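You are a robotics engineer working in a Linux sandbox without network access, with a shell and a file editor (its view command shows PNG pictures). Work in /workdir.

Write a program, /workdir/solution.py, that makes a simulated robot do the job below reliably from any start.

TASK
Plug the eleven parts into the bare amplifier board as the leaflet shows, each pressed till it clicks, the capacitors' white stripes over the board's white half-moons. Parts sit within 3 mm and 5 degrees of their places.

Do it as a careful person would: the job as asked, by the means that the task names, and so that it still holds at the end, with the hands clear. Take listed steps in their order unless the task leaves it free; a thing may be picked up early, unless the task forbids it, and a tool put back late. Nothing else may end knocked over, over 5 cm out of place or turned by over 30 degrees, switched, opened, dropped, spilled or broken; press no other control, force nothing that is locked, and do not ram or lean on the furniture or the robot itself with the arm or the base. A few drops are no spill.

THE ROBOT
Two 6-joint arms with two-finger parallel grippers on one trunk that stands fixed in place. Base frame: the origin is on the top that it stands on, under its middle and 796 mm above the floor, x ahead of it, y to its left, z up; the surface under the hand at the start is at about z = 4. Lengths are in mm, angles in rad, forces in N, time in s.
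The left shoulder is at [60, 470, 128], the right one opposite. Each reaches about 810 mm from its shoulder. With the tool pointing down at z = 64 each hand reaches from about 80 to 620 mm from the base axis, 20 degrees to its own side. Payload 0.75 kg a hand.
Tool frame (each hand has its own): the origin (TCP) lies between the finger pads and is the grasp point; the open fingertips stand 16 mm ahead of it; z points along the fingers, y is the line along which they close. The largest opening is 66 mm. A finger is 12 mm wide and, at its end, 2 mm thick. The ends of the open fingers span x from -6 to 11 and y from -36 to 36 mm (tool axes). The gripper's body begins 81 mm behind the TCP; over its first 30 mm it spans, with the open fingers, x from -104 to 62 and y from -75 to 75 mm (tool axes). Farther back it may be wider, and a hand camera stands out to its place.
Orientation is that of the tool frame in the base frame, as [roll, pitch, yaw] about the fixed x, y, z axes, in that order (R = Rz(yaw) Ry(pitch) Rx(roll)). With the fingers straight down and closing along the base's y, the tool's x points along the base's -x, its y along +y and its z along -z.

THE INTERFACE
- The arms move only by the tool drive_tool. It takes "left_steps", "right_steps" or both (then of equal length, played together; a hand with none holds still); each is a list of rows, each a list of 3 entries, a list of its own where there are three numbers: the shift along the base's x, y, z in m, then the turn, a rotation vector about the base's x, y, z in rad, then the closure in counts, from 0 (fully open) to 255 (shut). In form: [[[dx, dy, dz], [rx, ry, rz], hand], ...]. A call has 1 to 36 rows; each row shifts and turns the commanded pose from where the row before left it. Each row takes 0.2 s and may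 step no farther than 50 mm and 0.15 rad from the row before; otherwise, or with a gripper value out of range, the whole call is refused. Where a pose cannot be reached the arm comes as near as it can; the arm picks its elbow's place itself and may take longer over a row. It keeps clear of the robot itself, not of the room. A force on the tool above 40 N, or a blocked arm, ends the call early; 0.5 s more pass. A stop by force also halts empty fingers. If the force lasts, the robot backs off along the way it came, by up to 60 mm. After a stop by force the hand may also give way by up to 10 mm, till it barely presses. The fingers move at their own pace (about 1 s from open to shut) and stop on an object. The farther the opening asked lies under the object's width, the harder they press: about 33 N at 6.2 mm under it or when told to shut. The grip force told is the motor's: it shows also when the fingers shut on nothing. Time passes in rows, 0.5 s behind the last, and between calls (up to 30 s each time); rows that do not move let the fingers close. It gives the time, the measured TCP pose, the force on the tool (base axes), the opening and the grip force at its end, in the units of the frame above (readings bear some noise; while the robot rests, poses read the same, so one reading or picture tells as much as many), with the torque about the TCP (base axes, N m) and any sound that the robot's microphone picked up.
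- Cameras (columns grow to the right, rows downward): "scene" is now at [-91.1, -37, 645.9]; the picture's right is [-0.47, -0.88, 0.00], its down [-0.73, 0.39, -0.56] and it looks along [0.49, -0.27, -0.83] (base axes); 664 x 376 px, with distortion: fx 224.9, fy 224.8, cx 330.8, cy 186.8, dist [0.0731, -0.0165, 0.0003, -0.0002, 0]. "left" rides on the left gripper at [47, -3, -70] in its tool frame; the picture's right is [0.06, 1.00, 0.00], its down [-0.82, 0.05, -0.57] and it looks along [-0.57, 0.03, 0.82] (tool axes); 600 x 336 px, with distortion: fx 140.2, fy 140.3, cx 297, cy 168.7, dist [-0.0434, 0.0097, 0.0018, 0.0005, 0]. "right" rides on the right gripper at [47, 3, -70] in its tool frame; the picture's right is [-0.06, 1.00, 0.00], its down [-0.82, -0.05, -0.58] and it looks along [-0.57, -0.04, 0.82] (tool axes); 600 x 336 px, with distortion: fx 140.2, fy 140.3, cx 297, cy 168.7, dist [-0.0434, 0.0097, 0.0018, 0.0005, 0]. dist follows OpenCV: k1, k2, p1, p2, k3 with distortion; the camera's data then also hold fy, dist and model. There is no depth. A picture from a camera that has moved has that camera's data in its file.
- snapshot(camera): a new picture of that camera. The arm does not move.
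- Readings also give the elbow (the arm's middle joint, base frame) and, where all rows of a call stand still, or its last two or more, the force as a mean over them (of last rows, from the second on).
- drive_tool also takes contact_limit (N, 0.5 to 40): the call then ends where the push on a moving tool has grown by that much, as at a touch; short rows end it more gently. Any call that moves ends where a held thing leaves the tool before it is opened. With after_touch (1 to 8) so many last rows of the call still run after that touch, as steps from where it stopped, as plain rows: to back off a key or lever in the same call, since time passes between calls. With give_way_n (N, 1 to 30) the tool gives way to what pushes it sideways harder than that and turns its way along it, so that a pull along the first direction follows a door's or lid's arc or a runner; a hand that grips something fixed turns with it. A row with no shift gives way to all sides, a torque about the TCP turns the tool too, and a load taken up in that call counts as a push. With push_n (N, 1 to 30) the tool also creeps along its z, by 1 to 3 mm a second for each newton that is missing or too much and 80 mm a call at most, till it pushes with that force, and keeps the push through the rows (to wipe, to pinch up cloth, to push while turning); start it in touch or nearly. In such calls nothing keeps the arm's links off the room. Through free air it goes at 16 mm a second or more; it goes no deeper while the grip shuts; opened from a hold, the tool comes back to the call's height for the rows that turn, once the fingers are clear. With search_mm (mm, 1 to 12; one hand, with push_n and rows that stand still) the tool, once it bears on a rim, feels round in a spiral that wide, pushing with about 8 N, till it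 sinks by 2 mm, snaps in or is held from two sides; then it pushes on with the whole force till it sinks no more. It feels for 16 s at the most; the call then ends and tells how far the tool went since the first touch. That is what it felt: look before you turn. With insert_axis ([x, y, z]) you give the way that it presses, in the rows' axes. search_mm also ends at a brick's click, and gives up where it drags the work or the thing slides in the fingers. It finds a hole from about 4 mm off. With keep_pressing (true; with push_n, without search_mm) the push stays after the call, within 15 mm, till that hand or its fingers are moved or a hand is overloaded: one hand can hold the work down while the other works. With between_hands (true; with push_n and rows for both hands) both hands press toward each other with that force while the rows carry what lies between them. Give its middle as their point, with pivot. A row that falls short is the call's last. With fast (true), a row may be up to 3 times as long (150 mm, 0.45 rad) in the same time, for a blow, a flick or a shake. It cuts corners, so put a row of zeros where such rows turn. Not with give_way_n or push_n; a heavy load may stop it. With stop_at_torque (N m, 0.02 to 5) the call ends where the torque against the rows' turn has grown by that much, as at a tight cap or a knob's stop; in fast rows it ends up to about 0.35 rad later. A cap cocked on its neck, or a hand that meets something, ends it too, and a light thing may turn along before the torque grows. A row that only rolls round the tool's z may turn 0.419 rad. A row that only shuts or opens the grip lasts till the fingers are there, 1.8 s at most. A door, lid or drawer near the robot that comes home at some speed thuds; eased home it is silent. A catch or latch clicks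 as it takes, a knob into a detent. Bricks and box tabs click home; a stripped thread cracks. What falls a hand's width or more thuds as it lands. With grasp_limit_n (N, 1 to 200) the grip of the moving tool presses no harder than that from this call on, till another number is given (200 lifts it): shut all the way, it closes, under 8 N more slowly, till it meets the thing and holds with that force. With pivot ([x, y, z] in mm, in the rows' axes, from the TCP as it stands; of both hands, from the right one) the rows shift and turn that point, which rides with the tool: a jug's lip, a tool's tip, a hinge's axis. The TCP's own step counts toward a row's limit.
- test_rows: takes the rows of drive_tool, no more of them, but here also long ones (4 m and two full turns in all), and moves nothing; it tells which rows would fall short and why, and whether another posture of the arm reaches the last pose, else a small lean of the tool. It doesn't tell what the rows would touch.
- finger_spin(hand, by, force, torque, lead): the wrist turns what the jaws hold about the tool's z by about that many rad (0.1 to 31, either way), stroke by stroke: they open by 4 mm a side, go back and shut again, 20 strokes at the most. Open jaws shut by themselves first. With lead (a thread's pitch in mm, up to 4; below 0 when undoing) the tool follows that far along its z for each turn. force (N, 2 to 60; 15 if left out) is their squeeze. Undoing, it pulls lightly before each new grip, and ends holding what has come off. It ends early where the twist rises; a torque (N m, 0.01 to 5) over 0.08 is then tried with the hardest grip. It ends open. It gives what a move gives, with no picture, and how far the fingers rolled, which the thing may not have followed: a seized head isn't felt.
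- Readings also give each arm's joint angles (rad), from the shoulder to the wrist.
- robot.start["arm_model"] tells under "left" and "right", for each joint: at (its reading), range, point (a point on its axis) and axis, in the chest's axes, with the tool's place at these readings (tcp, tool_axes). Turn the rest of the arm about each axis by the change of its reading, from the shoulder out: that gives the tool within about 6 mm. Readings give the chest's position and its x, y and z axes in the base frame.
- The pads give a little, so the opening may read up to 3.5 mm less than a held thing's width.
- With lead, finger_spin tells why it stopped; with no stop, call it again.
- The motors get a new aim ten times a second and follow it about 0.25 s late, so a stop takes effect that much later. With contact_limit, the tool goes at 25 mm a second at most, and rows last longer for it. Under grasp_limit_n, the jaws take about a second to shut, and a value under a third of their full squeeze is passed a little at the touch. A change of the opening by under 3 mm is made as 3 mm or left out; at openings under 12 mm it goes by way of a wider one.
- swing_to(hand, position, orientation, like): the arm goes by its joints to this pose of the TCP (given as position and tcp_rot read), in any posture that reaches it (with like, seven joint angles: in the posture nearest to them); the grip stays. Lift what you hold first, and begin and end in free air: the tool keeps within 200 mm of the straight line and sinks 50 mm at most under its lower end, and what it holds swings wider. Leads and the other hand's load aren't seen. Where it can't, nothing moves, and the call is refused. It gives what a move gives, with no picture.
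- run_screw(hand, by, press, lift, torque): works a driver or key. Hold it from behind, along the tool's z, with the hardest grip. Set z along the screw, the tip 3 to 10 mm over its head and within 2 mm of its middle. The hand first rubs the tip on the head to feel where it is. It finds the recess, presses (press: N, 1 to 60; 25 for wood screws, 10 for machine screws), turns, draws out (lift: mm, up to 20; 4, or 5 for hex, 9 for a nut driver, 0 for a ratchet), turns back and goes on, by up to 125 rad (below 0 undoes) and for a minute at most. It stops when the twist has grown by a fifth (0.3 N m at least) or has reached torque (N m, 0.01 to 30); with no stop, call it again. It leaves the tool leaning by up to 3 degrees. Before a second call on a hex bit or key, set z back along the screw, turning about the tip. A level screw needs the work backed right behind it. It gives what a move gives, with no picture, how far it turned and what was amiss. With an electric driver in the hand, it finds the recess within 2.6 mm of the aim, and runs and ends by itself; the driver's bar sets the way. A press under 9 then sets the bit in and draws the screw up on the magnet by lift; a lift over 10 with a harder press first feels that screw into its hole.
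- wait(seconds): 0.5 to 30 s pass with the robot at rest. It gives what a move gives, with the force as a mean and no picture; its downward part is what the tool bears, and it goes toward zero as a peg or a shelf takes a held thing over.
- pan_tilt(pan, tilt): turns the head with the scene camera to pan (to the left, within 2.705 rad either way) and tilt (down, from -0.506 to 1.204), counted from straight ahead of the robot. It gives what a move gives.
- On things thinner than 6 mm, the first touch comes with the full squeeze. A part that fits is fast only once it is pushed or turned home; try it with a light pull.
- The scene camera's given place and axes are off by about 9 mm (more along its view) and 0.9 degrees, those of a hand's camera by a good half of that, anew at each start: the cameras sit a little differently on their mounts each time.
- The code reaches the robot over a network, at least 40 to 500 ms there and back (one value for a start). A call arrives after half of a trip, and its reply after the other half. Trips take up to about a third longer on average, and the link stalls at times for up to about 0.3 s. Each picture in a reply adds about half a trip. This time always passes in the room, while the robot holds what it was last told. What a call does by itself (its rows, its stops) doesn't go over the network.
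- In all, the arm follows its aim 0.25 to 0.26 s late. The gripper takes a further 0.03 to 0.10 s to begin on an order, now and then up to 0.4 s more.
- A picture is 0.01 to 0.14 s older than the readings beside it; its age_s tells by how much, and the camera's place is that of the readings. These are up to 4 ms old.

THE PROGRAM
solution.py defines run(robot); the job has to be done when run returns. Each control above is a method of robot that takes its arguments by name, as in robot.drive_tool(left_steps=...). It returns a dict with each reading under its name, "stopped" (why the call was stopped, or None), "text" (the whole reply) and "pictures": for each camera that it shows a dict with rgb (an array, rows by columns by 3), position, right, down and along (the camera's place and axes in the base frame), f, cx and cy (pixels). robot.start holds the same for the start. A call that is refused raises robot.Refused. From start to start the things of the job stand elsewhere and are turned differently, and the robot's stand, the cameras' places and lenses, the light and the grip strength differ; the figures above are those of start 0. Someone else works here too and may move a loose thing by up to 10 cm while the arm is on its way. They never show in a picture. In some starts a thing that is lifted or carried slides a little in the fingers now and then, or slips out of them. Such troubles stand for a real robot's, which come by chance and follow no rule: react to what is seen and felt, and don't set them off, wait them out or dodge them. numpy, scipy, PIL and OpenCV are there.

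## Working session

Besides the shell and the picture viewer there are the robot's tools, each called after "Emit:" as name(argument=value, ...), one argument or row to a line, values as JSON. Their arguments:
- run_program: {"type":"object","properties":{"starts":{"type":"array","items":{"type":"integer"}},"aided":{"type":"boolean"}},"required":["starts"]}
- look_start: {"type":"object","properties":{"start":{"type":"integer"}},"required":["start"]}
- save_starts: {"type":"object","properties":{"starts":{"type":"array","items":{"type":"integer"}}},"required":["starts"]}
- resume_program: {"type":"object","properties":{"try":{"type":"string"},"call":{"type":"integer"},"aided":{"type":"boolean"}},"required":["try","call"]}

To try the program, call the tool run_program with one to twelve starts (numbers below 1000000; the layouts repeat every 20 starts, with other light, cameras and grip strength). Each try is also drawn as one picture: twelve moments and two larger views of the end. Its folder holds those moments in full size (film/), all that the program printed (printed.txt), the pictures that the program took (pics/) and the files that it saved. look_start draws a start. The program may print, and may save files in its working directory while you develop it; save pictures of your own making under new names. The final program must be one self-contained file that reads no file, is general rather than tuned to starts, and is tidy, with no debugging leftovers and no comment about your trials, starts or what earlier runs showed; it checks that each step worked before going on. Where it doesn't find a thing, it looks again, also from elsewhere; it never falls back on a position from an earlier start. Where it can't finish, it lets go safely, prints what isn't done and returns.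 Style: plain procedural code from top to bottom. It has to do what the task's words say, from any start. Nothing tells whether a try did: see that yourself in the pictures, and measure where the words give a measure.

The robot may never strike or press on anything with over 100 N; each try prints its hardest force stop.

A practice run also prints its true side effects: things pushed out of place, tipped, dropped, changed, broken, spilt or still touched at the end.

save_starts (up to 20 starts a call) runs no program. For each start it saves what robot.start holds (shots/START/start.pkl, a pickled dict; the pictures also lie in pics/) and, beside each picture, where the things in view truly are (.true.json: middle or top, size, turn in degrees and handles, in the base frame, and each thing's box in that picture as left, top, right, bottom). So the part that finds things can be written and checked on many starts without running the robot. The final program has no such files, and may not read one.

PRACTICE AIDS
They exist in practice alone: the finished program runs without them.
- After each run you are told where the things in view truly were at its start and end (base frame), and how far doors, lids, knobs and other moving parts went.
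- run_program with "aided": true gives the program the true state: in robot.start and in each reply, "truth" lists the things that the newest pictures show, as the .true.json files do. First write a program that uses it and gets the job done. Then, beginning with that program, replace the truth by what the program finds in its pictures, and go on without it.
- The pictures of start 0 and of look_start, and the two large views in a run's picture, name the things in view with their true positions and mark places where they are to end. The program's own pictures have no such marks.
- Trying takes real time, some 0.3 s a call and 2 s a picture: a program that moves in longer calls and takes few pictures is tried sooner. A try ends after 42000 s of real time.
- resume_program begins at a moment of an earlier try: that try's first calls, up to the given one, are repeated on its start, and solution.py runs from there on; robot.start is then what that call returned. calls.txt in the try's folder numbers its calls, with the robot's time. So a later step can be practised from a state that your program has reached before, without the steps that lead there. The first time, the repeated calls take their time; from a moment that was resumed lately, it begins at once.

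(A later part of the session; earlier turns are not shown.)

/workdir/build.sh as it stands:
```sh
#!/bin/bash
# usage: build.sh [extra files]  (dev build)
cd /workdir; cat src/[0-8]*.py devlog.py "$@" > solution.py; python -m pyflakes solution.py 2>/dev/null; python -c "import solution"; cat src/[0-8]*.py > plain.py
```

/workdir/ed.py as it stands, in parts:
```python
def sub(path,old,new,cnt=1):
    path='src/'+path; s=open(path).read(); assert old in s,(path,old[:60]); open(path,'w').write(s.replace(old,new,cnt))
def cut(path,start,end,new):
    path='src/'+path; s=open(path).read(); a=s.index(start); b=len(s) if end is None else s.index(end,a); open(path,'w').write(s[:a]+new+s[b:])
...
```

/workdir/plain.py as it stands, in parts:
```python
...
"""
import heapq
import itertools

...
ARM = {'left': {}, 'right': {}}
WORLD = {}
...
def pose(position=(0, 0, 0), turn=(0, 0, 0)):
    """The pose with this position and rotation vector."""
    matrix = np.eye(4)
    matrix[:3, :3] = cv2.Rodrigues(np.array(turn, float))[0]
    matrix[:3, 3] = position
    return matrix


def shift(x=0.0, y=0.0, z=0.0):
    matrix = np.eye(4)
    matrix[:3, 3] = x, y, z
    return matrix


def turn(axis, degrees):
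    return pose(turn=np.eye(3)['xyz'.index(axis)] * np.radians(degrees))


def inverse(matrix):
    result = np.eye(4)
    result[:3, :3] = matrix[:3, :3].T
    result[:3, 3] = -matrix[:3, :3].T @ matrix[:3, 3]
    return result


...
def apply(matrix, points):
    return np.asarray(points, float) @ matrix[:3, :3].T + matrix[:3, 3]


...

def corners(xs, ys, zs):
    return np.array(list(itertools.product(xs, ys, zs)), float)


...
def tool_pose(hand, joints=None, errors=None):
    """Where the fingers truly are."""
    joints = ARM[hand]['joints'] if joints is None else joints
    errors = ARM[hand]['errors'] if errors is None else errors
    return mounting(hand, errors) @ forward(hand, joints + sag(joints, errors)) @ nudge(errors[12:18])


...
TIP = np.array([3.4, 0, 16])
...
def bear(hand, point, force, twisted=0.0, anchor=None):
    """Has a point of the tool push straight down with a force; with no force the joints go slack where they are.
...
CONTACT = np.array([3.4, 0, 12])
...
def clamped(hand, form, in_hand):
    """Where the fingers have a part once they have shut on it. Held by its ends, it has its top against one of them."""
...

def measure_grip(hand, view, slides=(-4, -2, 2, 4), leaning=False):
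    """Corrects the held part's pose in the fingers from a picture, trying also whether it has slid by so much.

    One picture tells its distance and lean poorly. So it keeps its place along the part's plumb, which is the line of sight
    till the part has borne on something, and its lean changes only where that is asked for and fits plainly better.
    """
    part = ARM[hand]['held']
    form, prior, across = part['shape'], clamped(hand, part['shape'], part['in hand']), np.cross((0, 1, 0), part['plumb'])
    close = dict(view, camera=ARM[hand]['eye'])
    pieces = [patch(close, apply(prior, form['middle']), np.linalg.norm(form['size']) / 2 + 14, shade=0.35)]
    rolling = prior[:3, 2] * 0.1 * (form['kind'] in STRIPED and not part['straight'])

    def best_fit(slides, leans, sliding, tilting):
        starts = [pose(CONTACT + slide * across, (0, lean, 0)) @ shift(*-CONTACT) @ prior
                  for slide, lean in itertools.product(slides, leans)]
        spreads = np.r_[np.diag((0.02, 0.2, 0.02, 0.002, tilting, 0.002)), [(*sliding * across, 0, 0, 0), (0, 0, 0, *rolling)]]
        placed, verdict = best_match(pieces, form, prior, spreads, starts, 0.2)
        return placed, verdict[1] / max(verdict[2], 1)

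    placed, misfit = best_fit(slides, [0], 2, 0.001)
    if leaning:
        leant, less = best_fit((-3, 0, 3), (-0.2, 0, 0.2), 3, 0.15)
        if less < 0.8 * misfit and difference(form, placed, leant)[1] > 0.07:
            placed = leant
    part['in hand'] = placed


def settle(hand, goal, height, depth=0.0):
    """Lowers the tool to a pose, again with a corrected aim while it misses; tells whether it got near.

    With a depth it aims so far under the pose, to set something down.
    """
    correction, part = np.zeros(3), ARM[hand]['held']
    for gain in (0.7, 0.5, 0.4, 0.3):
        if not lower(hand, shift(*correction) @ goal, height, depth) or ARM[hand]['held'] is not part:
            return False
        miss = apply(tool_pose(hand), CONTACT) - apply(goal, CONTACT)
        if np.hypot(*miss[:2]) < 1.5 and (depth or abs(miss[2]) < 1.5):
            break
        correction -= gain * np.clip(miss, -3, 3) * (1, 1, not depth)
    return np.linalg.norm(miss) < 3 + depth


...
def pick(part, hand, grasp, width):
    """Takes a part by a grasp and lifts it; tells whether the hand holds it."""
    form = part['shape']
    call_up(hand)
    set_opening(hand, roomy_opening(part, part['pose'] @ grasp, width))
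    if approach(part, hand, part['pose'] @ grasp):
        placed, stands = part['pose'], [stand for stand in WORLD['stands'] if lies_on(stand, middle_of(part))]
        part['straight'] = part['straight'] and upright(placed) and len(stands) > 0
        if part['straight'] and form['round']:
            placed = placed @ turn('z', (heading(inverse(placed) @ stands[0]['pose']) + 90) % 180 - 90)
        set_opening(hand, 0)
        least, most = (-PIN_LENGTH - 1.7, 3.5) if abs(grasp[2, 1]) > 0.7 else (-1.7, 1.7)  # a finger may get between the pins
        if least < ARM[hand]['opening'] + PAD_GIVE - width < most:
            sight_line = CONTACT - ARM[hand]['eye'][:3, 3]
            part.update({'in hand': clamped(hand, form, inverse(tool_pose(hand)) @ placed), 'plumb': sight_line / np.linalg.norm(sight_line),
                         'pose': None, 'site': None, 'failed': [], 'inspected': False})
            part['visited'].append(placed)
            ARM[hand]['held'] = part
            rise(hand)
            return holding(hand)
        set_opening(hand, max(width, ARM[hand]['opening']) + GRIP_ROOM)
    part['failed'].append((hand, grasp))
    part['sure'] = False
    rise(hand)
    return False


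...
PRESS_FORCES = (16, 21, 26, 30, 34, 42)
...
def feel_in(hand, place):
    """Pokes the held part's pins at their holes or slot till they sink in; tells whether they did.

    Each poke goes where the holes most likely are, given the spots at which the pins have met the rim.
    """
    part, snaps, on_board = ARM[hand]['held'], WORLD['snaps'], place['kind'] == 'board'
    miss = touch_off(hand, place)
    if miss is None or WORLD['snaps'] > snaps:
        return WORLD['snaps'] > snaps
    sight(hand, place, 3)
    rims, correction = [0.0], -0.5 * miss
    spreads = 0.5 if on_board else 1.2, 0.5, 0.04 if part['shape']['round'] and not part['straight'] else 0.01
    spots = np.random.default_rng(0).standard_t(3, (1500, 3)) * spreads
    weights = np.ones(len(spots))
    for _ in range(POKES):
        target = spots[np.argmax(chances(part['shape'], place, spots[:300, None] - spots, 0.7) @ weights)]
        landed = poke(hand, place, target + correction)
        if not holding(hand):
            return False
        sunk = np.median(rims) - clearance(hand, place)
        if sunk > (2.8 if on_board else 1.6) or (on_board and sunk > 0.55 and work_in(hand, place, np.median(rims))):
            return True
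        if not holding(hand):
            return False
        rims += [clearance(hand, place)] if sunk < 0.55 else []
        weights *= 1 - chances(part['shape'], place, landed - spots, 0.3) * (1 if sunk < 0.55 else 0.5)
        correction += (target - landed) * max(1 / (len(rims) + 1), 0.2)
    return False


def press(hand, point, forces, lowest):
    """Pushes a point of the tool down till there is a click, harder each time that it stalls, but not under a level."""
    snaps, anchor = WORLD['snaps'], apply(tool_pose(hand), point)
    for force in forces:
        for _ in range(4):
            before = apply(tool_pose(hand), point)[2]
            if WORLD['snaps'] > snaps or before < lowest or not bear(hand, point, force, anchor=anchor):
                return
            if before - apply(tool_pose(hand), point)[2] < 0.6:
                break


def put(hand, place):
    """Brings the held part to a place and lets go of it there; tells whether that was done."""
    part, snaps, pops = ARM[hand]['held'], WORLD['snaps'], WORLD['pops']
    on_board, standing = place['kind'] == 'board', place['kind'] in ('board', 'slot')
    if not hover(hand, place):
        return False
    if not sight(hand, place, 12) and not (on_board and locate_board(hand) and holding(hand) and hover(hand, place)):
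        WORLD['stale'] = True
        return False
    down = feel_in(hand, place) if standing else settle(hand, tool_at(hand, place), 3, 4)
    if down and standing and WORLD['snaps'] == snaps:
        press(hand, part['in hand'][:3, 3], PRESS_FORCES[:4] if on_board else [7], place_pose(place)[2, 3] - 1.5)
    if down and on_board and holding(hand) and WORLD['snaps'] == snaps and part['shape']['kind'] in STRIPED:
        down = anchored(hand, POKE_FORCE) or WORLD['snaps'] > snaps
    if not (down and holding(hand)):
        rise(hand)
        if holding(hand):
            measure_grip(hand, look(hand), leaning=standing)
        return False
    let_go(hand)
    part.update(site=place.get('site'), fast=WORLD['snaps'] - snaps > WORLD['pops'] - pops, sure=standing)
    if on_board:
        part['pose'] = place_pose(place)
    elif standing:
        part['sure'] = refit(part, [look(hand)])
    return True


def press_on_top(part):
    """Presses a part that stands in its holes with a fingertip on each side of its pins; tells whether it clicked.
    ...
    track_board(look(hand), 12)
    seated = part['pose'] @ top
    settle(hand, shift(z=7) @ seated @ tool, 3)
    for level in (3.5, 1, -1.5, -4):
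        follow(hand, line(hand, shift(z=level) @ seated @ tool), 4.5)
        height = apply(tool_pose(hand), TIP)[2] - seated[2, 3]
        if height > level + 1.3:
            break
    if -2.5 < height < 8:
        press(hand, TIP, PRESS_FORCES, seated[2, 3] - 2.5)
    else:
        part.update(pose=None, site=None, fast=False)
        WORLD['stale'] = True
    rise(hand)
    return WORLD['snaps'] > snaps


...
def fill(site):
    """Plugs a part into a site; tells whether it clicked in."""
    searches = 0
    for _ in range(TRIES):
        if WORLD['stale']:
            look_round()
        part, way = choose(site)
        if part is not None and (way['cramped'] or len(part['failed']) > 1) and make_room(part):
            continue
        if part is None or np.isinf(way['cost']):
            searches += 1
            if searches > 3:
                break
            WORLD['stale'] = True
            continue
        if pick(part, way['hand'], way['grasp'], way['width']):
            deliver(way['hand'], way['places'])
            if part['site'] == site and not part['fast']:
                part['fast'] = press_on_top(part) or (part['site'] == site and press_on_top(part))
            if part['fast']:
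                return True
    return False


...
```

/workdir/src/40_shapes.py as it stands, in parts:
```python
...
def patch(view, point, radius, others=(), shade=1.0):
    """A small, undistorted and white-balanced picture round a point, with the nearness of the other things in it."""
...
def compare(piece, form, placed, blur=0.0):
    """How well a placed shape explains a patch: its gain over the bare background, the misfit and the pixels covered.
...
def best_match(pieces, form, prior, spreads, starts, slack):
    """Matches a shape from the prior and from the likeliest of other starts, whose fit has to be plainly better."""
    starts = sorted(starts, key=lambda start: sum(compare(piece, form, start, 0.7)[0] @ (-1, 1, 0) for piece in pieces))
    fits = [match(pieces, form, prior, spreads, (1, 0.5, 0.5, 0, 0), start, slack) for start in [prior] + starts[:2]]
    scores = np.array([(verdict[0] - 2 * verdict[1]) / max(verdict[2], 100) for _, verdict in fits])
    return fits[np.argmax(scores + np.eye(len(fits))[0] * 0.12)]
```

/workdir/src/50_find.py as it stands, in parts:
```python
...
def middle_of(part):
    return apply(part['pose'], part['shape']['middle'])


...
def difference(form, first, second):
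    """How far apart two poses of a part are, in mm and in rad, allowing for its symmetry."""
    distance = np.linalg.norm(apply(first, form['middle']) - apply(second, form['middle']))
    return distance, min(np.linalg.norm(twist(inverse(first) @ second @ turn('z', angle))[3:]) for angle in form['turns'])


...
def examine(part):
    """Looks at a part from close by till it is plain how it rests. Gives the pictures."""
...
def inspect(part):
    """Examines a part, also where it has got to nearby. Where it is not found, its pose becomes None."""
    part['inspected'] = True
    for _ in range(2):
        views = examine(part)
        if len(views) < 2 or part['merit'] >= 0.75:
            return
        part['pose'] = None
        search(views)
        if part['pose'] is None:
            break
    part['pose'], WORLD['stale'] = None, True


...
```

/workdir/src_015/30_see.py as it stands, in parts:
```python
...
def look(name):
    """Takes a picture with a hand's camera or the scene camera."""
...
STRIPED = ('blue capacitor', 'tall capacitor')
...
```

```bash
cd /workdir && cat > p12.py <<'EOF'
from ed import *
cut(G,'def measure_grip(','def settle(','''def stripe_turn(piece, form, placed):
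    """The turn about its axis, in degrees, at which a can's stripe best fits a patch."""
    angles = np.arange(-36, 37, 3)
    gains = np.array([compare(piece, form, placed @ turn('z', angle))[0][0] for angle in angles])
    weights = np.exp((gains - gains.max()) / 10)
    return weights @ angles / weights.sum()


def measure_grip(hand, view, slides=(-4, -2, 2, 4), doubtful=False):
    """Corrects the held part's pose in the fingers from a picture, trying also whether it has slid by so much.

    One picture tells its distance and lean poorly. So it keeps its place along the part's plumb, which is the line of sight
    till the part has borne on something, and its lean changes only where the grip is doubtful and that fits plainly better.
    """
    part, eye = ARM[hand]['held'], ARM[hand]['eye']
    form, across = part['shape'], np.cross((0, 1, 0), part['plumb'])
    prior = clamped(hand, form, part['in hand'])
    middle = apply(prior, form['middle'])
    piece = patch(dict(view, camera=eye), middle, np.linalg.norm(form['size']) / 2 + 14, shade=0.35)
    rolled = form['kind'] in STRIPED and not part['straight']

    def best_fit(slides, leans, sliding, tilting):
        starts = [pose(CONTACT + slide * across, (0, lean, 0)) @ shift(*-CONTACT) @ prior
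                  for slide, lean in itertools.product(slides, leans)]
        spreads = np.r_[np.diag((0.02, 0.2, 0.02, 0.002, tilting, 0.002)),
                        [(*sliding * across, 0, 0, 0), (0, 0, 0, *prior[:3, 2] * 0.1 * rolled)]]
        placed, verdict = best_match([piece], form, prior, spreads, starts, 0.2)
        return placed, verdict[1] / max(verdict[2], 1)

    placed, misfit = best_fit(slides, [0], 2, 0.001)
    if doubtful:
        leant, less = best_fit((-3, 0, 3), (-0.2, 0, 0.2), 3, 0.15)
        if less < 0.8 * misfit and difference(form, placed, leant)[1] > 0.07:
            placed = leant
    facing = unit(eye[:3, 3] - middle) @ placed[:3, 2]
    if (rolled and facing > 0.9) or (doubtful and form['kind'] in STRIPED and facing > 0.6):
        placed = placed @ turn('z', 0.75 * stripe_turn(piece, form, placed))
    part['in hand'] = placed


''')
sub(B,'''def corners(xs''','''def unit(vector):
    return vector / np.linalg.norm(vector)


def corners(xs''')
sub(G,'''            sight_line = CONTACT - ARM[hand]['eye'][:3, 3]
            part.update({'in hand': clamped(hand, form, inverse(tool_pose(hand)) @ placed), 'plumb': sight_line / np.linalg.norm(sight_line),
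                         'pose': None, 'site': None, 'failed': [], 'inspected': False})
''','''            part['in hand'] = clamped(hand, form, inverse(tool_pose(hand)) @ placed)
            part.update(plumb=unit(CONTACT - ARM[hand]['eye'][:3, 3]), pose=None, site=None, failed=[], inspected=False, balked=False)
''')
sub(G,'''    spreads = 0.5 if on_board else 1.2, 0.5, 0.04 if part['shape']['round'] and not part['straight'] else 0.01
''','''    swivel = 0.01 if not part['shape']['round'] else 0.08 if part['balked'] else 0.01 if part['straight'] else 0.04
    spreads = np.array((0.5 if on_board else 1.2, 0.5, swivel)) * (1.5 if part['balked'] else 1)
''')
sub(G,'''            measure_grip(hand, look(hand), leaning=standing)
''','''            part['balked'] = standing
            measure_grip(hand, look(hand), doubtful=standing)
''')
cut(G,'def press(hand','def put(','''def press(hand, point, forces, lowest):
    """Pushes a point of the tool down till there is a click, harder each time that it stalls.

    It gives up under a level, and where the point is led aside, as by a part that tips.
    """
    snaps, anchor = WORLD['snaps'], apply(tool_pose(hand), point)
    for force in forces:
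        for _ in range(4):
            before = apply(tool_pose(hand), point)
            astray = before[2] < lowest or np.hypot(*(before - anchor)[:2]) > 4.2
            if WORLD['snaps'] > snaps or astray or not bear(hand, point, force, anchor=anchor):
                return
            if before[2] - apply(tool_pose(hand), point)[2] < 0.6:
                break


''')
sub(G,"fast=WORLD['snaps'] - snaps > WORLD['pops'] - pops, sure=standing)","fast=on_board and WORLD['snaps'] - snaps > WORLD['pops'] - pops, sure=standing)")
sub(G,'''    if -2.5 < height < 8:
        press(hand, TIP, PRESS_FORCES, seated[2, 3] - 2.5)
    else:
''','''    if height < 8:
        press(hand, TIP, (8, *PRESS_FORCES), seated[2, 3] - 2.5)
    if WORLD['snaps'] == snaps and not -2.5 < apply(tool_pose(hand), TIP)[2] - seated[2, 3] < 8:
''')
sub(J,'''            if part['site'] == site and not part['fast']:
                part['fast'] = press_on_top(part) or (part['site'] == site and press_on_top(part))
            if part['fast']:
                return True
''','''            if part['site'] == site:
                part['fast'] = part['fast'] or press_on_top(part)
                if part['fast']:
                    return True
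                part.update(site=None, sure=False)
''')
sub(F,'''        views = examine(part)
        if len(views) < 2 or part['merit'] >= 0.75:
''','''        expected = middle_of(part)
        views = examine(part)
        stayed = np.linalg.norm(middle_of(part) - expected) < 8 and not part['failed']
        if len(views) < 2 or part['merit'] >= (0.55 if stayed else 0.75):
''')
sub(B,'import heapq\n','')
EOF
cat ed.py; grep -n heapq src/*.py; python p12.py && ./build.sh && cat src/30_see.py
```

```text
def sub(path,old,new,cnt=1):
    path='src/'+path; s=open(path).read(); assert old in s,(path,old[:60]); open(path,'w').write(s.replace(old,new,cnt))
def cut(path,start,end,new):
    path='src/'+path; s=open(path).read(); a=s.index(start); b=len(s) if end is None else s.index(end,a); open(path,'w').write(s[:a]+new+s[b:])
B,M,E,H,F,P,G,J='10_base.py','20_move.py','30_see.py','40_shapes.py','50_find.py','60_plan.py','65_handle.py','70_main.py'
src/10_base.py:5:import heapq


# ---------------------------------------------------------------- cameras

CAMERA_MOUNTS = {'left': pose((47.5, -3.1, -70.7), (-0.4899, -0.4615, 1.4593)),
                 'right': pose((47.5, 2.5, -69.2), (-0.4687, -0.4981, 1.5741))}
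MOUNT_ERRORS = np.array([3.5, 3.5, 6, 0.008, 0.008, 0.008])


def project(view, points, camera=None):
    """The pixels (column, row) at which a view shows points."""
    camera = view['camera'] if camera is None else camera
    local = (points - camera[:3, 3]) @ camera[:3, :3]
    depth = np.maximum(local[..., 2], 1e-3)
    x, y = local[..., 0] / depth, local[..., 1] / depth
    k1, k2, p1, p2, k3 = view['dist']
    r2 = np.minimum(x * x + y * y, 9 if view['hand'] else 3.5)
    scale = 1 + r2 * (k1 + r2 * (k2 + r2 * k3))
    return np.stack([view['f'] * (x * scale + 2 * p1 * x * y + p2 * (r2 + 2 * x * x)) + view['cx'],
                     view['fy'] * (y * scale + p1 * (r2 + 2 * y * y) + 2 * p2 * x * y) + view['cy']], -1)


def pixel_rays(view):
    """The direction that each pixel of a hand's camera looks in, in the camera's axes."""
    arm = ARM[view['hand']]
    if 'rays' not in arm:
        rows, columns = np.indices(view['rgb'].shape[:2])
        lens = np.array([[view['f'], 0, view['cx']], [0, view['fy'], view['cy']], [0, 0, 1]])
        flat = cv2.undistortPointsIter(np.stack([columns, rows], -1).reshape(-1, 1, 2).astype(float), lens,
                                       np.array(view['dist']), None, None, (cv2.TERM_CRITERIA_COUNT, 40, 0))
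        arm['rays'] = np.dstack([flat.reshape(*rows.shape, 2), np.ones(rows.shape)]).astype(np.float32)
    return arm['rays']


def cover(view, points, camera=None):
    """The pixels that a convex thing covers."""
    camera = view['camera'] if camera is None else camera
    mask = np.zeros(view['rgb'].shape[:2], np.uint8)
    local = apply(inverse(camera), points)
    if local[:, 2].min() > 3:
        ring = points[cv2.convexHull((local[:, :2] / local[:, 2:]).astype(np.float32), returnPoints=False)[:, 0]]
        outline = np.concatenate([np.linspace(a, b, 8) for a, b in zip(ring, np.roll(ring, -1, 0))])
        cv2.fillPoly(mask, [np.round(np.clip(project(view, outline, camera), -2000, 2000) * 8).astype(np.int32)], 1, shift=3)
    return mask > 0


def grown(mask, pixels):
    return cv2.dilate(mask.astype(np.uint8), cv2.getStructuringElement(cv2.MORPH_ELLIPSE, (2 * pixels + 1,) * 2)) > 0


def unhidden(view):
    """The pixels of a hand's picture that its own gripper leaves free."""
    hidden = pixel_rays(view)[..., 1] > 1.05
    hidden[[0, -1]] = hidden[:, [0, -1]] = True
    for side in (1, -1):
        sections = [finger_section(section, view['opening'], side) for section in FINGER]
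        for near, far in zip(sections, sections[1:]):
            hidden = hidden | cover(view, np.r_[near, far], ARM[view['hand']]['eye'])
        tip = project(view, sections[1][0], ARM[view['hand']]['eye']).astype(int)
        hidden[tip[1]:, slice(tip[0] + 25, None) if side > 0 else slice(0, max(tip[0] - 25, 0))] = True
    return ~grown(hidden, 2)


def place_view(view):
    """Works out where a hand's picture was taken from, by the present calibration."""
    view['tool'] = tool_pose(view['hand'], view['joints'])
    view['camera'] = view['tool'] @ ARM[view['hand']]['eye']
    view['free'] = unhidden(view)
    hue = ARM[view['hand']]['tint']
    view['white'] = hue * np.percentile((view['rgb'][view['free']][::7] / hue).min(1), 85).astype(np.float32)
    return view


def tint(views):
    """The colour cast of a camera, from the brightest pale things in its pictures."""
    casts = []
    for view in views:
        pixels = view['rgb'][view['free'] & (view['rgb'].max(2) < 253)][::7]
        white = np.median(pixels[pixels.min(1) >= np.percentile(pixels.min(1), 75)], 0)
        casts.append(white / white[1])
    return np.median(casts, 0).astype(np.float32)


def look(name):
    """Takes a picture with a hand's camera or the scene camera."""
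    picture = listen(WORLD['robot'].snapshot(camera=name))['pictures'][name]
    view = {key: picture[key] for key in ('rgb', 'f', 'fy', 'cx', 'cy', 'dist')}
    if name in HANDS:
        return place_view(dict(view, hand=name, joints=ARM[name]['joints'].copy(), opening=ARM[name]['opening']))
    axes = Rotation.from_matrix(np.c_[picture['right'], picture['down'], picture['along']])
    return dict(view, hand=None, camera=pose(picture['position'], axes.as_rotvec()),
                free=np.ones(picture['rgb'].shape[:2], bool))


def sample(view, points, image=None):
    """The colours at a grid of points, and which of these points the view shows."""
    pixels = project(view, points).astype(np.float32)
    colours = cv2.remap(view['rgb'] if image is None else image, pixels[..., 0], pixels[..., 1], cv2.INTER_LINEAR)
    shown = cv2.remap(view['free'].astype(np.uint8), pixels[..., 0], pixels[..., 1], cv2.INTER_NEAREST) > 0
    return colours.astype(np.float32), shown


def plane(frame, xs, ys):
    """A grid of points in the x-y plane of a frame."""
    return apply(frame, corners(xs, ys, [0])).reshape(len(xs), len(ys), 3)


def aimed(hand, point, distance, attitude, drop):
    """The tool's pose with this attitude whose camera has a point so many degrees below the fingertips."""
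    sight = apply(attitude @ ARM[hand]['eye'] @ turn('x', drop), [0, 0, distance]) - attitude[:3, 3]
    result = attitude.copy()
    result[:3, 3] = point - sight
    return result


# ---------------------------------------------------------------- where each camera sits on its hand

FINGER_EDGES = (((-22, 5.8, -40), (-2.2, 0.3, 13.8), 20), ((0.5, 0.1, 16), (6.3, 0.1, 16), 5),
                ((8.6, 2.9, 14.2), (14.9, 15.9, -16.4), 14))


def find_edges(image, pixels, normals, reach):
    """Moves pixels along their normals onto the step from dark to bright; tells where the step is clean."""
    offsets = np.arange(-reach - 4, reach + 4.01, 0.25)
    probes = pixels[:, None] + normals[:, None] * offsets[:, None]
    levels = map_coordinates(image, [probes[..., 1], probes[..., 0]], order=1, mode='nearest')
    steepest = ((levels[:, 8:] - levels[:, :-8]) * (levels[:, :-8] < 110))[:, 12:-12].argmax(1) + 16
    steps = np.take_along_axis(levels, steepest[:, None] + np.arange(-12, 13), 1)
    dark, bright = steps[:, :3].mean(1), steps[:, -3:].mean(1)
    found = offsets[steepest] + 3.125 - (steps - dark[:, None]).sum(1) / np.maximum(bright - dark, 1) / 4
    return pixels + normals * found[:, None], (bright - dark > 60) & (np.diff(steps).min(1) > -2.5)


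def calibrate_eye(hand, views):
    """Finds the camera's pose on the hand from the outline of the fingers; tells whether they were seen well."""
    values = np.zeros(6)
    points = np.concatenate([np.linspace(a, b, count) for a, b, count in FINGER_EDGES])
    along = np.concatenate([np.tile(np.subtract(b, a), (count, 1)) for a, b, count in FINGER_EDGES])

    def eye(unknowns):
        return CAMERA_MOUNTS[hand] @ nudge(unknowns * MOUNT_ERRORS)

    def residuals(unknowns):
        return np.concatenate([((project(view, edge, eye(unknowns)) - pixels) * normals).sum(1) / 0.15
                               for view, edge, pixels, normals in found] + [unknowns])

    for reach in (24, 16, 8, 4, 2):
        found = []
        for view, side in itertools.product(views, (1, -1)):
            edge = (points + [0, view['opening'] / 2, 0]) * [1, side, 1]
            pixels = project(view, edge, eye(values))
            tangents = project(view, edge + along * [1, side, 1] * 1e-3, eye(values)) - pixels
            normals = side * tangents[:, ::-1] * [1, -1] / np.linalg.norm(tangents, axis=1)[:, None]
            pixels, clean = find_edges(view['rgb'].max(2).astype(np.float32), pixels, normals, reach)
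            found.append((view, edge[clean], pixels[clean], normals[clean]))
        values = fit(residuals, values, 6)
    ARM[hand]['eye'] = eye(values)
    return np.sum(np.abs(residuals(values)) < 2.5) > 70


# ---------------------------------------------------------------- the board

# The board's frame lies in the middle of its top, with x toward the leaflet and y to the left.
BOARD_TOP = 25.0
BOARD_SIZE = (54.8, 84.5)
# Kind of part, the middle of its place, the distance of its two holes, and the printed outline's size along x and y.
SITES = (('terminal', -36, -20, 15, 14.7, 26.8), ('terminal', -36, -64, 15, 14.7, 26.8),
         ('relay', -36, 62, 13, 18.2, 21.7), ('relay', -36, 22, 13, 18.2, 21.7),
         ('film capacitor', 0, 10, 17.5, 14.7, 26), ('choke', 0, 58, 8, 19.7, 19.7),
         ('blue capacitor', 0, -46, 7, 19.8, 19.8),
         ('cooler', 36, -66, 11, 24.9, 19.8), ('transformer', 36, 58, 20, 27, 33),
         ('tall capacitor', 36, 10, 10, 24.8, 24.8), ('tall capacitor', 36, -28, 10, 24.8, 24.8))
STRIPED = ('blue capacitor', 'tall capacitor')
PRINT_CELL = 0.2


def board_print():
    """How white each spot is, whether it is near the print and whether on the board; x from -60 to 60, y from -90 to 90."""
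    xs, ys = np.meshgrid(np.arange(-60, 60.01, PRINT_CELL), np.arange(-90, 90.01, PRINT_CELL), indexing='ij')
    white = np.zeros(xs.shape)

    def inside(distance):
        return np.clip(0.5 - distance / PRINT_CELL, 0, 1)

    for kind, x, y, spacing, depth, width in SITES:
        dx, dy = xs - x, ys - y
        rim = np.hypot(dx, dy) - width / 2 if depth == width else np.maximum(abs(dx) - depth / 2, abs(dy) - width / 2)
        white = np.maximum(white, inside(abs(rim) - 0.35))
        if kind in STRIPED:
            white = np.maximum(white, inside(np.maximum(rim, dy)))
        for radius, level in ((2.9, 0.6), (1.6, -0.15)):
            white += (level - white) * inside(np.hypot(dx, abs(dy) - spacing / 2) - radius)
    face = inside(np.maximum(abs(xs) - BOARD_SIZE[0], abs(ys) - BOARD_SIZE[1]))
    near = cv2.dilate(1.0 * (white > 0.2), np.ones((33, 33)))
    return cv2.GaussianBlur(np.dstack([white, near, face]).astype(np.float32), (0, 0), 1.2)


BOARD_PRINT = board_print()


def greenness(colours):
    red, green, blue = np.moveaxis(colours, -1, 0)
    return np.clip((green - np.maximum(red, 0.85 * blue)) / (green + 10) * 8 - 1, -1, 1)


def spot_board(view, guess, reach, angles, scales, step):
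    """The board's pose near a guess, from its green face; also the picture's scale and the match, up to 1."""
    xs, ys = np.arange(-reach - 70, reach + 70.1, step), np.arange(-reach - 100, reach + 100.1, step)
    colours, shown = sample(view, plane(guess, xs, ys))
    seen = (greenness(colours) * shown).astype(np.float32)
    white = cv2.GaussianBlur(BOARD_PRINT[..., 0], (0, 0), step / PRINT_CELL / 2)
    best = -1e9, guess, 1.0
    for angle, scale in itertools.product(angles, scales):
        grid = plane(turn('z', -angle), np.arange(-70, 70.1, step), np.arange(-100, 100.1, step)) / scale
        face = 1 - 3 * map_coordinates(white, [(grid[..., 0] + 60) / PRINT_CELL, (grid[..., 1] + 90) / PRINT_CELL], order=1)
        beyond = np.maximum(abs(grid[..., 0]) - BOARD_SIZE[0], abs(grid[..., 1]) - BOARD_SIZE[1])
        model = np.where(beyond < 0, np.maximum(face, -1), -1.0 * (beyond < 10)).astype(np.float32)
        scores = cv2.matchTemplate(seen, model, cv2.TM_CCORR) / np.sqrt(np.abs(model).sum() * 23000 / step**2)
        _, score, _, (column, row) = cv2.minMaxLoc(scores)
        if score > best[0]:
            best = score, guess @ shift(row * step - reach, column * step - reach) @ turn('z', angle), scale
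    return best[1], best[2], best[0]


def pull_of(model, image, mask, blur, hits, flow, bias):
    """What it tells of a camera's pose that a picture should look like a model, where flow() gives the pixels' motion.

    Gives the information matrix, the small move that the picture asks for, and how alike the two are.
    """
    if blur:
        share = cv2.GaussianBlur(mask.astype(np.float32), (0, 0), blur) + 1e-6
        model, image = (cv2.GaussianBlur(layer * mask, (0, 0), blur) / share for layer in (model, image))
    if mask.sum() < 100 or model[mask].std() < 0.05:
        return np.zeros((6, 6)), np.zeros(6), 0.0
    points, slope = hits[mask].astype(float), np.stack(np.gradient(model)[::-1], -1)[mask]
    terms = np.r_[[model[mask], np.ones(len(points)), points[:, 0] / 50, points[:, 1] / 80], -(flow(points) * slope).sum(2)]
    weights = np.ones(len(points))
    for _ in range(3):
        normal = (terms * weights) @ terms.T + np.diag([1e-6] * 4 + [1e-3] * 3 + [10] * 3)
        solution = np.linalg.solve(normal, (terms * weights) @ image[mask])
        misfit = image[mask] - solution @ terms
        weights = 1 / (1 + (misfit / (4 * np.median(abs(misfit)) + 0.02)) ** 2)
    gain, (_, covariance), (_, variance) = max(solution[0], 0.35), *np.cov(model[mask], image[mask], aweights=weights**0.5)
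    spread = np.linalg.inv(normal)[4:, 4:] * ((3.5 * misfit.std() + 0.01) / gain) ** 2
    information = np.linalg.inv(spread + np.diag([1] * 3 + [1e-4] * 3) * bias**2)
    return information, solution[4:] / gain, covariance / np.sqrt(variance * np.cov(model[mask], aweights=weights**0.5))


def align_board(view, camera, usable, blurs, spreads):
    """Refines a camera's pose in the board's frame on the print and the edge. Gives the pose and its covariance, or None.

    The spreads tell how far the board may lie from where that pose has it.
    """
    def hits_of(rays):
        directions = rays @ camera[:3, :3].T.astype(np.float32)
        return (camera[:3, 3] - directions * camera[2, 3] / np.minimum(directions[..., 2:], -1e-3)).astype(np.float32)

    def flow(points):
        pixels = project(view, points, camera)
        return np.array([(project(view, points, camera @ nudge(step)) - pixels) / step.max() for step in steps])

    colours, start, steps = view['rgb'] / view['white'], camera, np.diag([0.1] * 3 + [1e-3] * 3)
    red, green, blue = np.moveaxis(cv2.GaussianBlur(colours, (0, 0), 1.0), -1, 0)
    plain = ((green > 1.3 * red) | (np.minimum(red, blue) > 0.42)).astype(np.uint8)
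    plain = ~grown(cv2.morphologyEx(plain, cv2.MORPH_CLOSE, np.ones((7, 7), np.uint8)) == 0, 2)
    usable = usable & ~grown((np.maximum(red - green, blue - green) > 0.15), 2)
    left, top, width, height = cv2.boundingRect((np.all(abs(hits_of(pixel_rays(view))[..., :2]) < (70, 100), -1) & usable).astype(np.uint8))
    if width * height < 900:
        return None
    window = np.s_[top:top + height, left:left + width]
    rays, usable, plain, (red, green, _) = pixel_rays(view)[window], usable[window], plain[window], np.moveaxis(colours[window], -1, 0)
    for blur in blurs:
        hits = hits_of(rays)
        beyond = (abs(hits[..., :2]) - BOARD_SIZE).max(-1)
        fine = cv2.resize((hits[..., :2] + np.float32([60, 90])) / np.float32(PRINT_CELL), None, fx=3, fy=3)
        model = cv2.resize(cv2.remap(BOARD_PRINT, fine[..., 1], fine[..., 0], cv2.INTER_LINEAR), (width, height), interpolation=cv2.INTER_AREA)
        whiteness, near, face = np.moveaxis(cv2.GaussianBlur(model, (0, 0), 0.8), -1, 0)
        pulls = [pull_of(whiteness, red, usable & plain & (near > 0.5) & (beyond < -2), blur, hits, flow, 0.05),
                 pull_of(face, 3 * (green - red), usable & (abs(beyond) < 4), blur, hits, flow, 0.3)]
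        pulls = [pull for pull in pulls if pull[2] > (0.2 if blur else 0.6)]
        if not pulls:
            return None
        strays = np.array([twist(camera @ nudge(step) @ inverse(camera)) / step.max() / spreads for step in steps])
        normal = strays @ strays.T + sum(information for information, _, _ in pulls)
        asked = sum(information @ move for information, move, _ in pulls) - strays @ (twist(camera @ inverse(start)) / spreads)
        camera = camera @ nudge(np.linalg.solve(normal, asked))
    return (camera, np.linalg.inv(normal)) if max(pull[2] for pull in pulls) > 0.75 else None


def board_in_view(view, reach, calibrated=True):
    """The camera's pose in the board's frame and its covariance, or None; the board is within reach of where expected."""
    usable = view['free'] & ~parts_mask(view)
    camera = inverse(WORLD['board']) @ view['camera']
    spreads = np.array([4, 4, 0.8, 0.004, 0.004, 0.04] if calibrated else [30, 30, 30, 0.3, 0.3, 0.3])
    found = align_board(view, camera, usable, (3, 2, 1.5, 1, 0.5, 0, 0), spreads) if reach < 20 else None
    if found is None and reach > 4:
        scales = [1.0] if calibrated else (0.9, 0.95, 1, 1.05, 1.1)
        spotted, scale, _ = spot_board(dict(view, free=usable), WORLD['board'], reach, (-8, -4, 0, 4, 8), scales, 2.0)
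        camera = inverse(spotted) @ view['camera']
        camera[:3, 3] /= scale
        found = align_board(view, camera, usable, (4, 3, 2, 2, 1.5, 1, 0.5, 0, 0), spreads)
    return found


# ---------------------------------------------------------------- calibrating the arms on the board

# Yaw, pitch and roll of the hands, from straight down, for the pictures of the board.
CALIBRATION_ATTITUDES = {'right': ((0, -10, 0), (-10, -5, 28), (-40, 8, 0), (-85, -5, -10), (10, -30, -15), (50, 0, 0),
                                   (95, -30, 0), (150, 0, -25)),
                         'left': ((-50, -35, 0), (-10, -10, -30), (25, -5, -35), (-85, -35, 0), (-130, -15, 30),
                                  (-170, 0, 35))}
BOARD_ERRORS = np.array([15, 15, 1.5, 0.04])


def attitude(yaw, pitch=0.0, roll=0.0):
    return turn('z', yaw) @ turn('y', pitch) @ turn('x', roll) @ DOWN


def solve_arms(sightings, rough):
    """Fits the board's pose and both arms' errors to the pictures of the board."""
    def board(unknowns):
        x, y, z, yaw = unknowns[:4] * BOARD_ERRORS
        return rough @ pose((x, y, z), (0, 0, yaw))

    def errors(unknowns, hand):
        return unknowns[4:].reshape(2, -1)[HANDS.index(hand)] * ARM_ERRORS

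    def residuals(unknowns):
        misfits = [unknowns]
        for view, camera, whiten in sightings:
            hand = view['hand']
            expected = tool_pose(hand, view['joints'], errors(unknowns, hand)) @ ARM[hand]['eye']
            misfits.append(whiten @ twist(inverse(board(unknowns) @ camera) @ expected))
        return np.concatenate(misfits)

    values = fit(residuals, np.zeros(4 + 2 * len(ARM_ERRORS)), 4)
    WORLD['board'] = WORLD['bench'] = board(values)
    for hand in HANDS:
        ARM[hand]['errors'] = errors(values, hand)
    return residuals(values)


def standpoint(hand, point, attitude_, nearest, drop, room=25.0):
    """The nearest pose with this attitude from which a hand sees a point, or None."""
    heights, points = widened(height_map(), 10), hand_points(hand)
    for distance in np.arange(nearest, nearest + 260, 15):
        goal = aimed(hand, point, distance, attitude_, drop)
        if reachable(joints_for(hand, goal), 0.05) and headroom(heights, goal, points) > room:
            return goal
    return None


def calibrate_hand(hand, sightings, rough):
    """Calibrates one camera on its fingers and one arm on the board. Gives the pictures, or None."""
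    views = []
    for x, y in ((190, 130), (160, 60), (170, 220)):
        if travel(hand, shift(x, y * SIDE[hand], 140) @ attitude(0, 35)):
            for opening in (26, WIDEST):
                set_opening(hand, opening)
                views.append(look(hand))
            if calibrate_eye(hand, views[-2:]):
                break
    else:
        return None
    count = 0
    for angles in CALIBRATION_ATTITUDES[hand]:
        goal = standpoint(hand, WORLD['board'][:3, 3], attitude(*angles), 150 if count else 220, 28)
        if goal is None or not travel(hand, goal):
            continue
        views.append(look(hand))
        found = board_in_view(views[-1], 24 if count else 60, False)
        if found is not None:
            whiten = np.linalg.cholesky(np.linalg.inv(found[1] + np.diag([0.15] * 3 + [0.0008] * 3) ** 2)).T
            sightings.append((views[-1], found[0], whiten))
            solve_arms(sightings, rough)
            count += 1
    return views if count >= 3 else None


def find_board():
    """The board's rough pose from the scene camera, or None."""
    for pan, tilt in ((-0.2, 0.95), (0.3, 0.9), (-0.7, 0.9)):
        read(WORLD['robot'].pan_tilt(pan=pan, tilt=tilt))
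        view = look('scene')
        found, _, score = spot_board(view, shift(360, 0, BOARD_TOP), 330, range(-30, 31, 3), [1.0], 3.0)
        if score > 0.5:
            return found
    return None
```

```bash
cd /workdir && cat > p13.py <<'EOF'
from ed import *
sub(G,'''    if height < 8:
        press(hand, TIP, (8, *PRESS_FORCES), seated[2, 3] - 2.5)
    if WORLD['snaps'] == snaps and not -2.5 < apply(tool_pose(hand), TIP)[2] - seated[2, 3] < 8:
''','''    if -2.5 < height < 8:
        press(hand, TIP, (8, *PRESS_FORCES), seated[2, 3] - 2.5)
    else:
''')
EOF
python p13.py && ./build.sh && awk 'length>125{print FILENAME": "FNR": "length}' src/*.py
```

```text
src/30_see.py: 267: 140
src/30_see.py: 271: 135
src/30_see.py: 276: 143
src/30_see.py: 285: 127
src/40_shapes.py: 134: 127
src/50_find.py: 197: 126
src/50_find.py: 264: 127
src/50_find.py: 306: 127
src/50_find.py: 310: 127
src/50_find.py: 443: 141
src/50_find.py: 516: 132
src/60_plan.py: 20: 139
src/60_plan.py: 24: 130
src/60_plan.py: 26: 126
src/60_plan.py: 79: 133
src/60_plan.py: 106: 129
src/60_plan.py: 142: 148
src/60_plan.py: 167: 129
src/65_handle.py: 118: 126
src/65_handle.py: 121: 134
src/65_handle.py: 141: 142
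src/65_handle.py: 161: 129
src/65_handle.py: 288: 129
src/65_handle.py: 389: 131
src/70_main.py: 15: 126
```

```bash
cd /workdir && awk 'length>120{print FILENAME":"FNR":"$0}' src/*.py | sed 's/^src\///' | cut -c1-175
```

```text
10_base.py:179:FINGER = np.array([[16, -1.4, 8.2, 0, 2.1], [-22, -15.4, 16.1, 4, 18.3], [-45, -24, 26, 6.3, 29], [-60, -30, 27, 7, 33]])
10_base.py:201:    grids = [[np.linspace(low, high, 2 + int((high - low) / step)) for (low, high), step in zip(box, (pitch, pitch, 70))]
20_move.py:19:        ARM[hand].update(joints=backward(hand, matrix), opening=reply[hand + '_opening'], torque=reply[hand + '_moment'][2])
20_move.py:166:    return (cv2.dilate if margin > 0 else cv2.erode)(heights, cv2.getStructuringElement(cv2.MORPH_ELLIPSE, (size, size)))
30_see.py:43:        cv2.fillPoly(mask, [np.round(np.clip(project(view, outline, camera), -2000, 2000) * 8).astype(np.int32)], 1, shift=3)
30_see.py:178:    """How white each spot is, whether it is near the print and whether on the board; x from -60 to 60, y from -90 to 90."""
30_see.py:215:        face = 1 - 3 * map_coordinates(white, [(grid[..., 0] + 60) / PRINT_CELL, (grid[..., 1] + 90) / PRINT_CELL], order=1)
30_see.py:236:    terms = np.r_[[model[mask], np.ones(len(points)), points[:, 0] / 50, points[:, 1] / 80], -(flow(points) * slope).sum(2)]
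30_see.py:243:    gain, (_, covariance), (_, variance) = max(solution[0], 0.35), *np.cov(model[mask], image[mask], aweights=weights**0.5)
30_see.py:250:    """Refines a camera's pose in the board's frame on the print and the edge. Gives the pose and its covariance, or None.
30_see.py:267:    left, top, width, height = cv2.boundingRect((np.all(abs(hits_of(pixel_rays(view))[..., :2]) < (70, 100), -1) & usable).astype(np.uint8))
30_see.py:271:    rays, usable, plain, (red, green, _) = pixel_rays(view)[window], usable[window], plain[window], np.moveaxis(colours[window], -1, 0)
30_see.py:276:        model = cv2.resize(cv2.remap(BOARD_PRINT, fine[..., 1], fine[..., 0], cv2.INTER_LINEAR), (width, height), interpolation=cv2.INTER_AREA)
30_see.py:285:        asked = sum(information @ move for information, move, _ in pulls) - strays @ (twist(camera @ inverse(start)) / spreads)
30_see.py:291:    """The camera's pose in the board's frame and its covariance, or None; the board is within reach of where expected."""
40_shapes.py:26:    return prism(material, np.array([(1, 1), (-1, 1), (-1, -1), (1, -1)]) * (depth / 2, width / 2) + (x, y), bottom, top)
40_shapes.py:34:    return prism(material, arc(diameter / 2 * (1 + 3.3 / sides**2), np.arange(sides) * 360 / sides) + (0, y), bottom, top)
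40_shapes.py:50:    return {'kind': kind, 'size': np.array(size, float), 'key': key, 'solids': solids + pins, 'body': body, 'tips': tips,
40_shapes.py:66:          + [block('white', 20.4, 3.4, 0, 28)] + [block('white', 1.6, 17, 0, 28, x) for x in np.linspace(-10.2, 10.2, 6)]),
40_shapes.py:134:    """The colour, the limits of light and the leeway in colour for each face number of a shape. Metal mirrors what is near."""
40_shapes.py:136:        rows = [(*MATERIALS.get(name, MATERIALS['black']), 0.17 if name == 'metal' else 0.05) for name in materials(form)]
40_shapes.py:180:        lit = base * np.clip((colours * base).sum(1) / (base * base).sum(1), dimmest * piece['shade'], brightest)[:, None]
40_shapes.py:189:        gain *= np.clip(cv2.dilate(ribbing(piece, form, labels), np.ones((5, 5)))[(len(usable) // 2,) * 2] / 0.2 - 0.3, 0, 1)
40_shapes.py:205:    """Fits a shape's pose to patches, near a prior. The rows of spreads are the ways in which it may stray (mm and rad).
50_find.py:30:    level = WORLD['bench'][2, 3] + np.where(apply(inverse(WORLD['bench']), points)[..., 0] > MAT_FRONT, MAT_TOP, TABLE_TOP)
50_find.py:137:    spread, share = (3, 0.7) if form['key'] == 'blue' else (1, 0.5)  # a can that lies stripe up shows only a thin blue rim
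50_find.py:197:    """The best of these shifts of a placed shape, by how its colours or its fins stand out in the patches, and that score."""
50_find.py:256:    return distance, min(np.linalg.norm(twist(inverse(first) @ second @ turn('z', angle))[3:]) for angle in form['turns'])
50_find.py:264:    part.update(pose=rested(form, placed), merit=merit(form, placed, verdict), sure=max(rivals, default=0) < 0.97 * verdict[0])
50_find.py:306:        stack = layers(views, plane(foot @ turn('y', LEAFLET_LEAN - 90), np.arange(8, 130, 3), np.arange(-190, 190, 3)), greys)
50_find.py:310:        agreement = (details.sum(0) ** 2 - (details**2).sum(0)).sum() / ((known.sum(0) - 1) * (details**2).sum(0) + 1e-9).sum()
50_find.py:332:            odd &= np.hypot(*np.moveaxis(points - middle_of(part), -1, 0)[:2]) > np.linalg.norm(part['shape']['size']) / 2
50_find.py:353:SURVEY = {'right': ((-100, -60, 30, -10), (-110, -220, -30, 0), (-20, -150, 0, -25), (10, -240, -80, 0), (0, -170, 70, -20)),
50_find.py:383:    goals = np.array([aimed(hand, point, distance, attitude(yaw, pitch), drop) for yaw, pitch, drop, distance in options])
50_find.py:443:    if sum(compare(piece, form, placed)[0][2] for piece in pieces) <= sum((cast(piece, form, placed)[1] > 0).sum() for piece in pieces) / 12:
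50_find.py:516:        stand['pose'] = move_fixture(stand['pose'], stand['pose'] @ pose((across, pivot, 0), (0, 0, yaw)) @ shift(y=-pivot), riders)
60_plan.py:20:    levels = [(level, 0.02 * max(level - 10, 0) + 0.1 * (level > height - 5)) for level in np.linspace(min(height / 2, 10), height - 4, 3)]
60_plan.py:24:    rows += [(shift(0, 0, (height - PIN_LENGTH) / 2) @ turn('x', side) @ turn('z', skew) @ shift(aside, 0, up) @ turn('y', angle),
60_plan.py:26:             for side, skew, aside, up, angle in itertools.product((90, -90), (0, -12, 12, -22, 22), (0, -1.7, 1.7), (0, 1.5),
60_plan.py:49:        for margin, room, cost in ((-3, -1, 5.0), (-1.5, 0, 2.5), (0, 0.5, 1.0), (1.5, 1, 0.35), (3, 1.5, 0.1), (6, 3, 0.0)):
60_plan.py:79:    return (place['stand']['pose'] if 'stand' in place else WORLD['board' if place['kind'] == 'board' else 'bench']) @ place['local']
60_plan.py:91:              for stand, x, y, angle in itertools.product(WORLD['stands'], SLOTS, np.linspace(-limit, limit, 6), (0, 180))]
60_plan.py:106:              for stand, x, y, lying in itertools.product(WORLD['stands'], SLOTS, (-45, 0, 45), side_attitudes(part, (90, -90)))]
60_plan.py:133:    Gives the hand and the grasp to begin with, the places to choose from, each with the cost that remains from there, and
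60_plan.py:142:    for more, enough in ((board_places(part, site), 2.3), (slot_places(part, maps), 3.3), (groove_places(part, maps), 6.0 * part['shape']['round']),
60_plan.py:153:            remaining = np.where(final, 0, (table + drawbacks + onward).min((1, 2)) + [place['cost'] for place in places])
60_plan.py:166:    maps, tools, widths = clearance_maps(part), inverse(part['in hand'])[None], np.array([ARM[hand]['opening'] + PAD_GIVE])
60_plan.py:167:    costs = [place['remaining'] + ratings(place_pose(place), place['kind'] == 'board', tools, widths, maps)[HANDS.index(hand), 0]
65_handle.py:15:    return width + next((room for room in (16, 11) if headroom(heights, tool, finger_points(width + room)) > 1), GRIP_ROOM)
65_handle.py:44:    One picture tells its distance and lean poorly. So it keeps its place along the part's plumb, which is the line of sight
65_handle.py:45:    till the part has borne on something, and its lean changes only where the grip is doubtful and that fits plainly better.
65_handle.py:118:        least, most = (-PIN_LENGTH - 1.7, 3.5) if abs(grasp[2, 1]) > 0.7 else (-1.7, 1.7)  # a finger may get between the pins
65_handle.py:121:            part.update(plumb=unit(CONTACT - ARM[hand]['eye'][:3, 3]), pose=None, site=None, failed=[], inspected=False, balked=False)
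65_handle.py:141:    goals = np.array([frame @ shift(edge + 12, along, -6) @ attitude(yaw) @ turn('y', pitch) @ shift(*-TIP) for along, yaw, pitch in options])
65_handle.py:142:    costs = np.array([awkwardness(hand, goals) for hand in HANDS]) + (options[:, 0] / 40) ** 2 + abs(options[:, 2]) / 100 \
65_handle.py:161:    """Pushes off the holder and the stands where they hem a part in, twice each at most; tells whether there was any to push."""
65_handle.py:236:    """Sets the held part's pins down at an offset (x, y and yaw) from a place. Gives the offset at which they came down."""
65_handle.py:288:    """Works pins that seem to have caught their holes further in, too gently to slide in the grip; tells whether they are in."""
65_handle.py:389:    tools = np.array([attitude(yaw, pitch) @ shift(*-TIP) for yaw, pitch in itertools.product(range(-180, 180, 30), (0, -12, 12))])
70_main.py:15:    WORLD['parts'] = [{'shape': SHAPES[kind], 'pose': None, 'site': None, 'fast': False, 'straight': True, 'inspected': False,
70_main.py:96:    """Presses the plugged parts, the latest first, for as long as one that was heard to come out has not clicked again."""
70_main.py:104:    return [site for site in range(len(SITES)) if not any(part['fast'] and part['site'] == site for part in WORLD['parts'])]
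```

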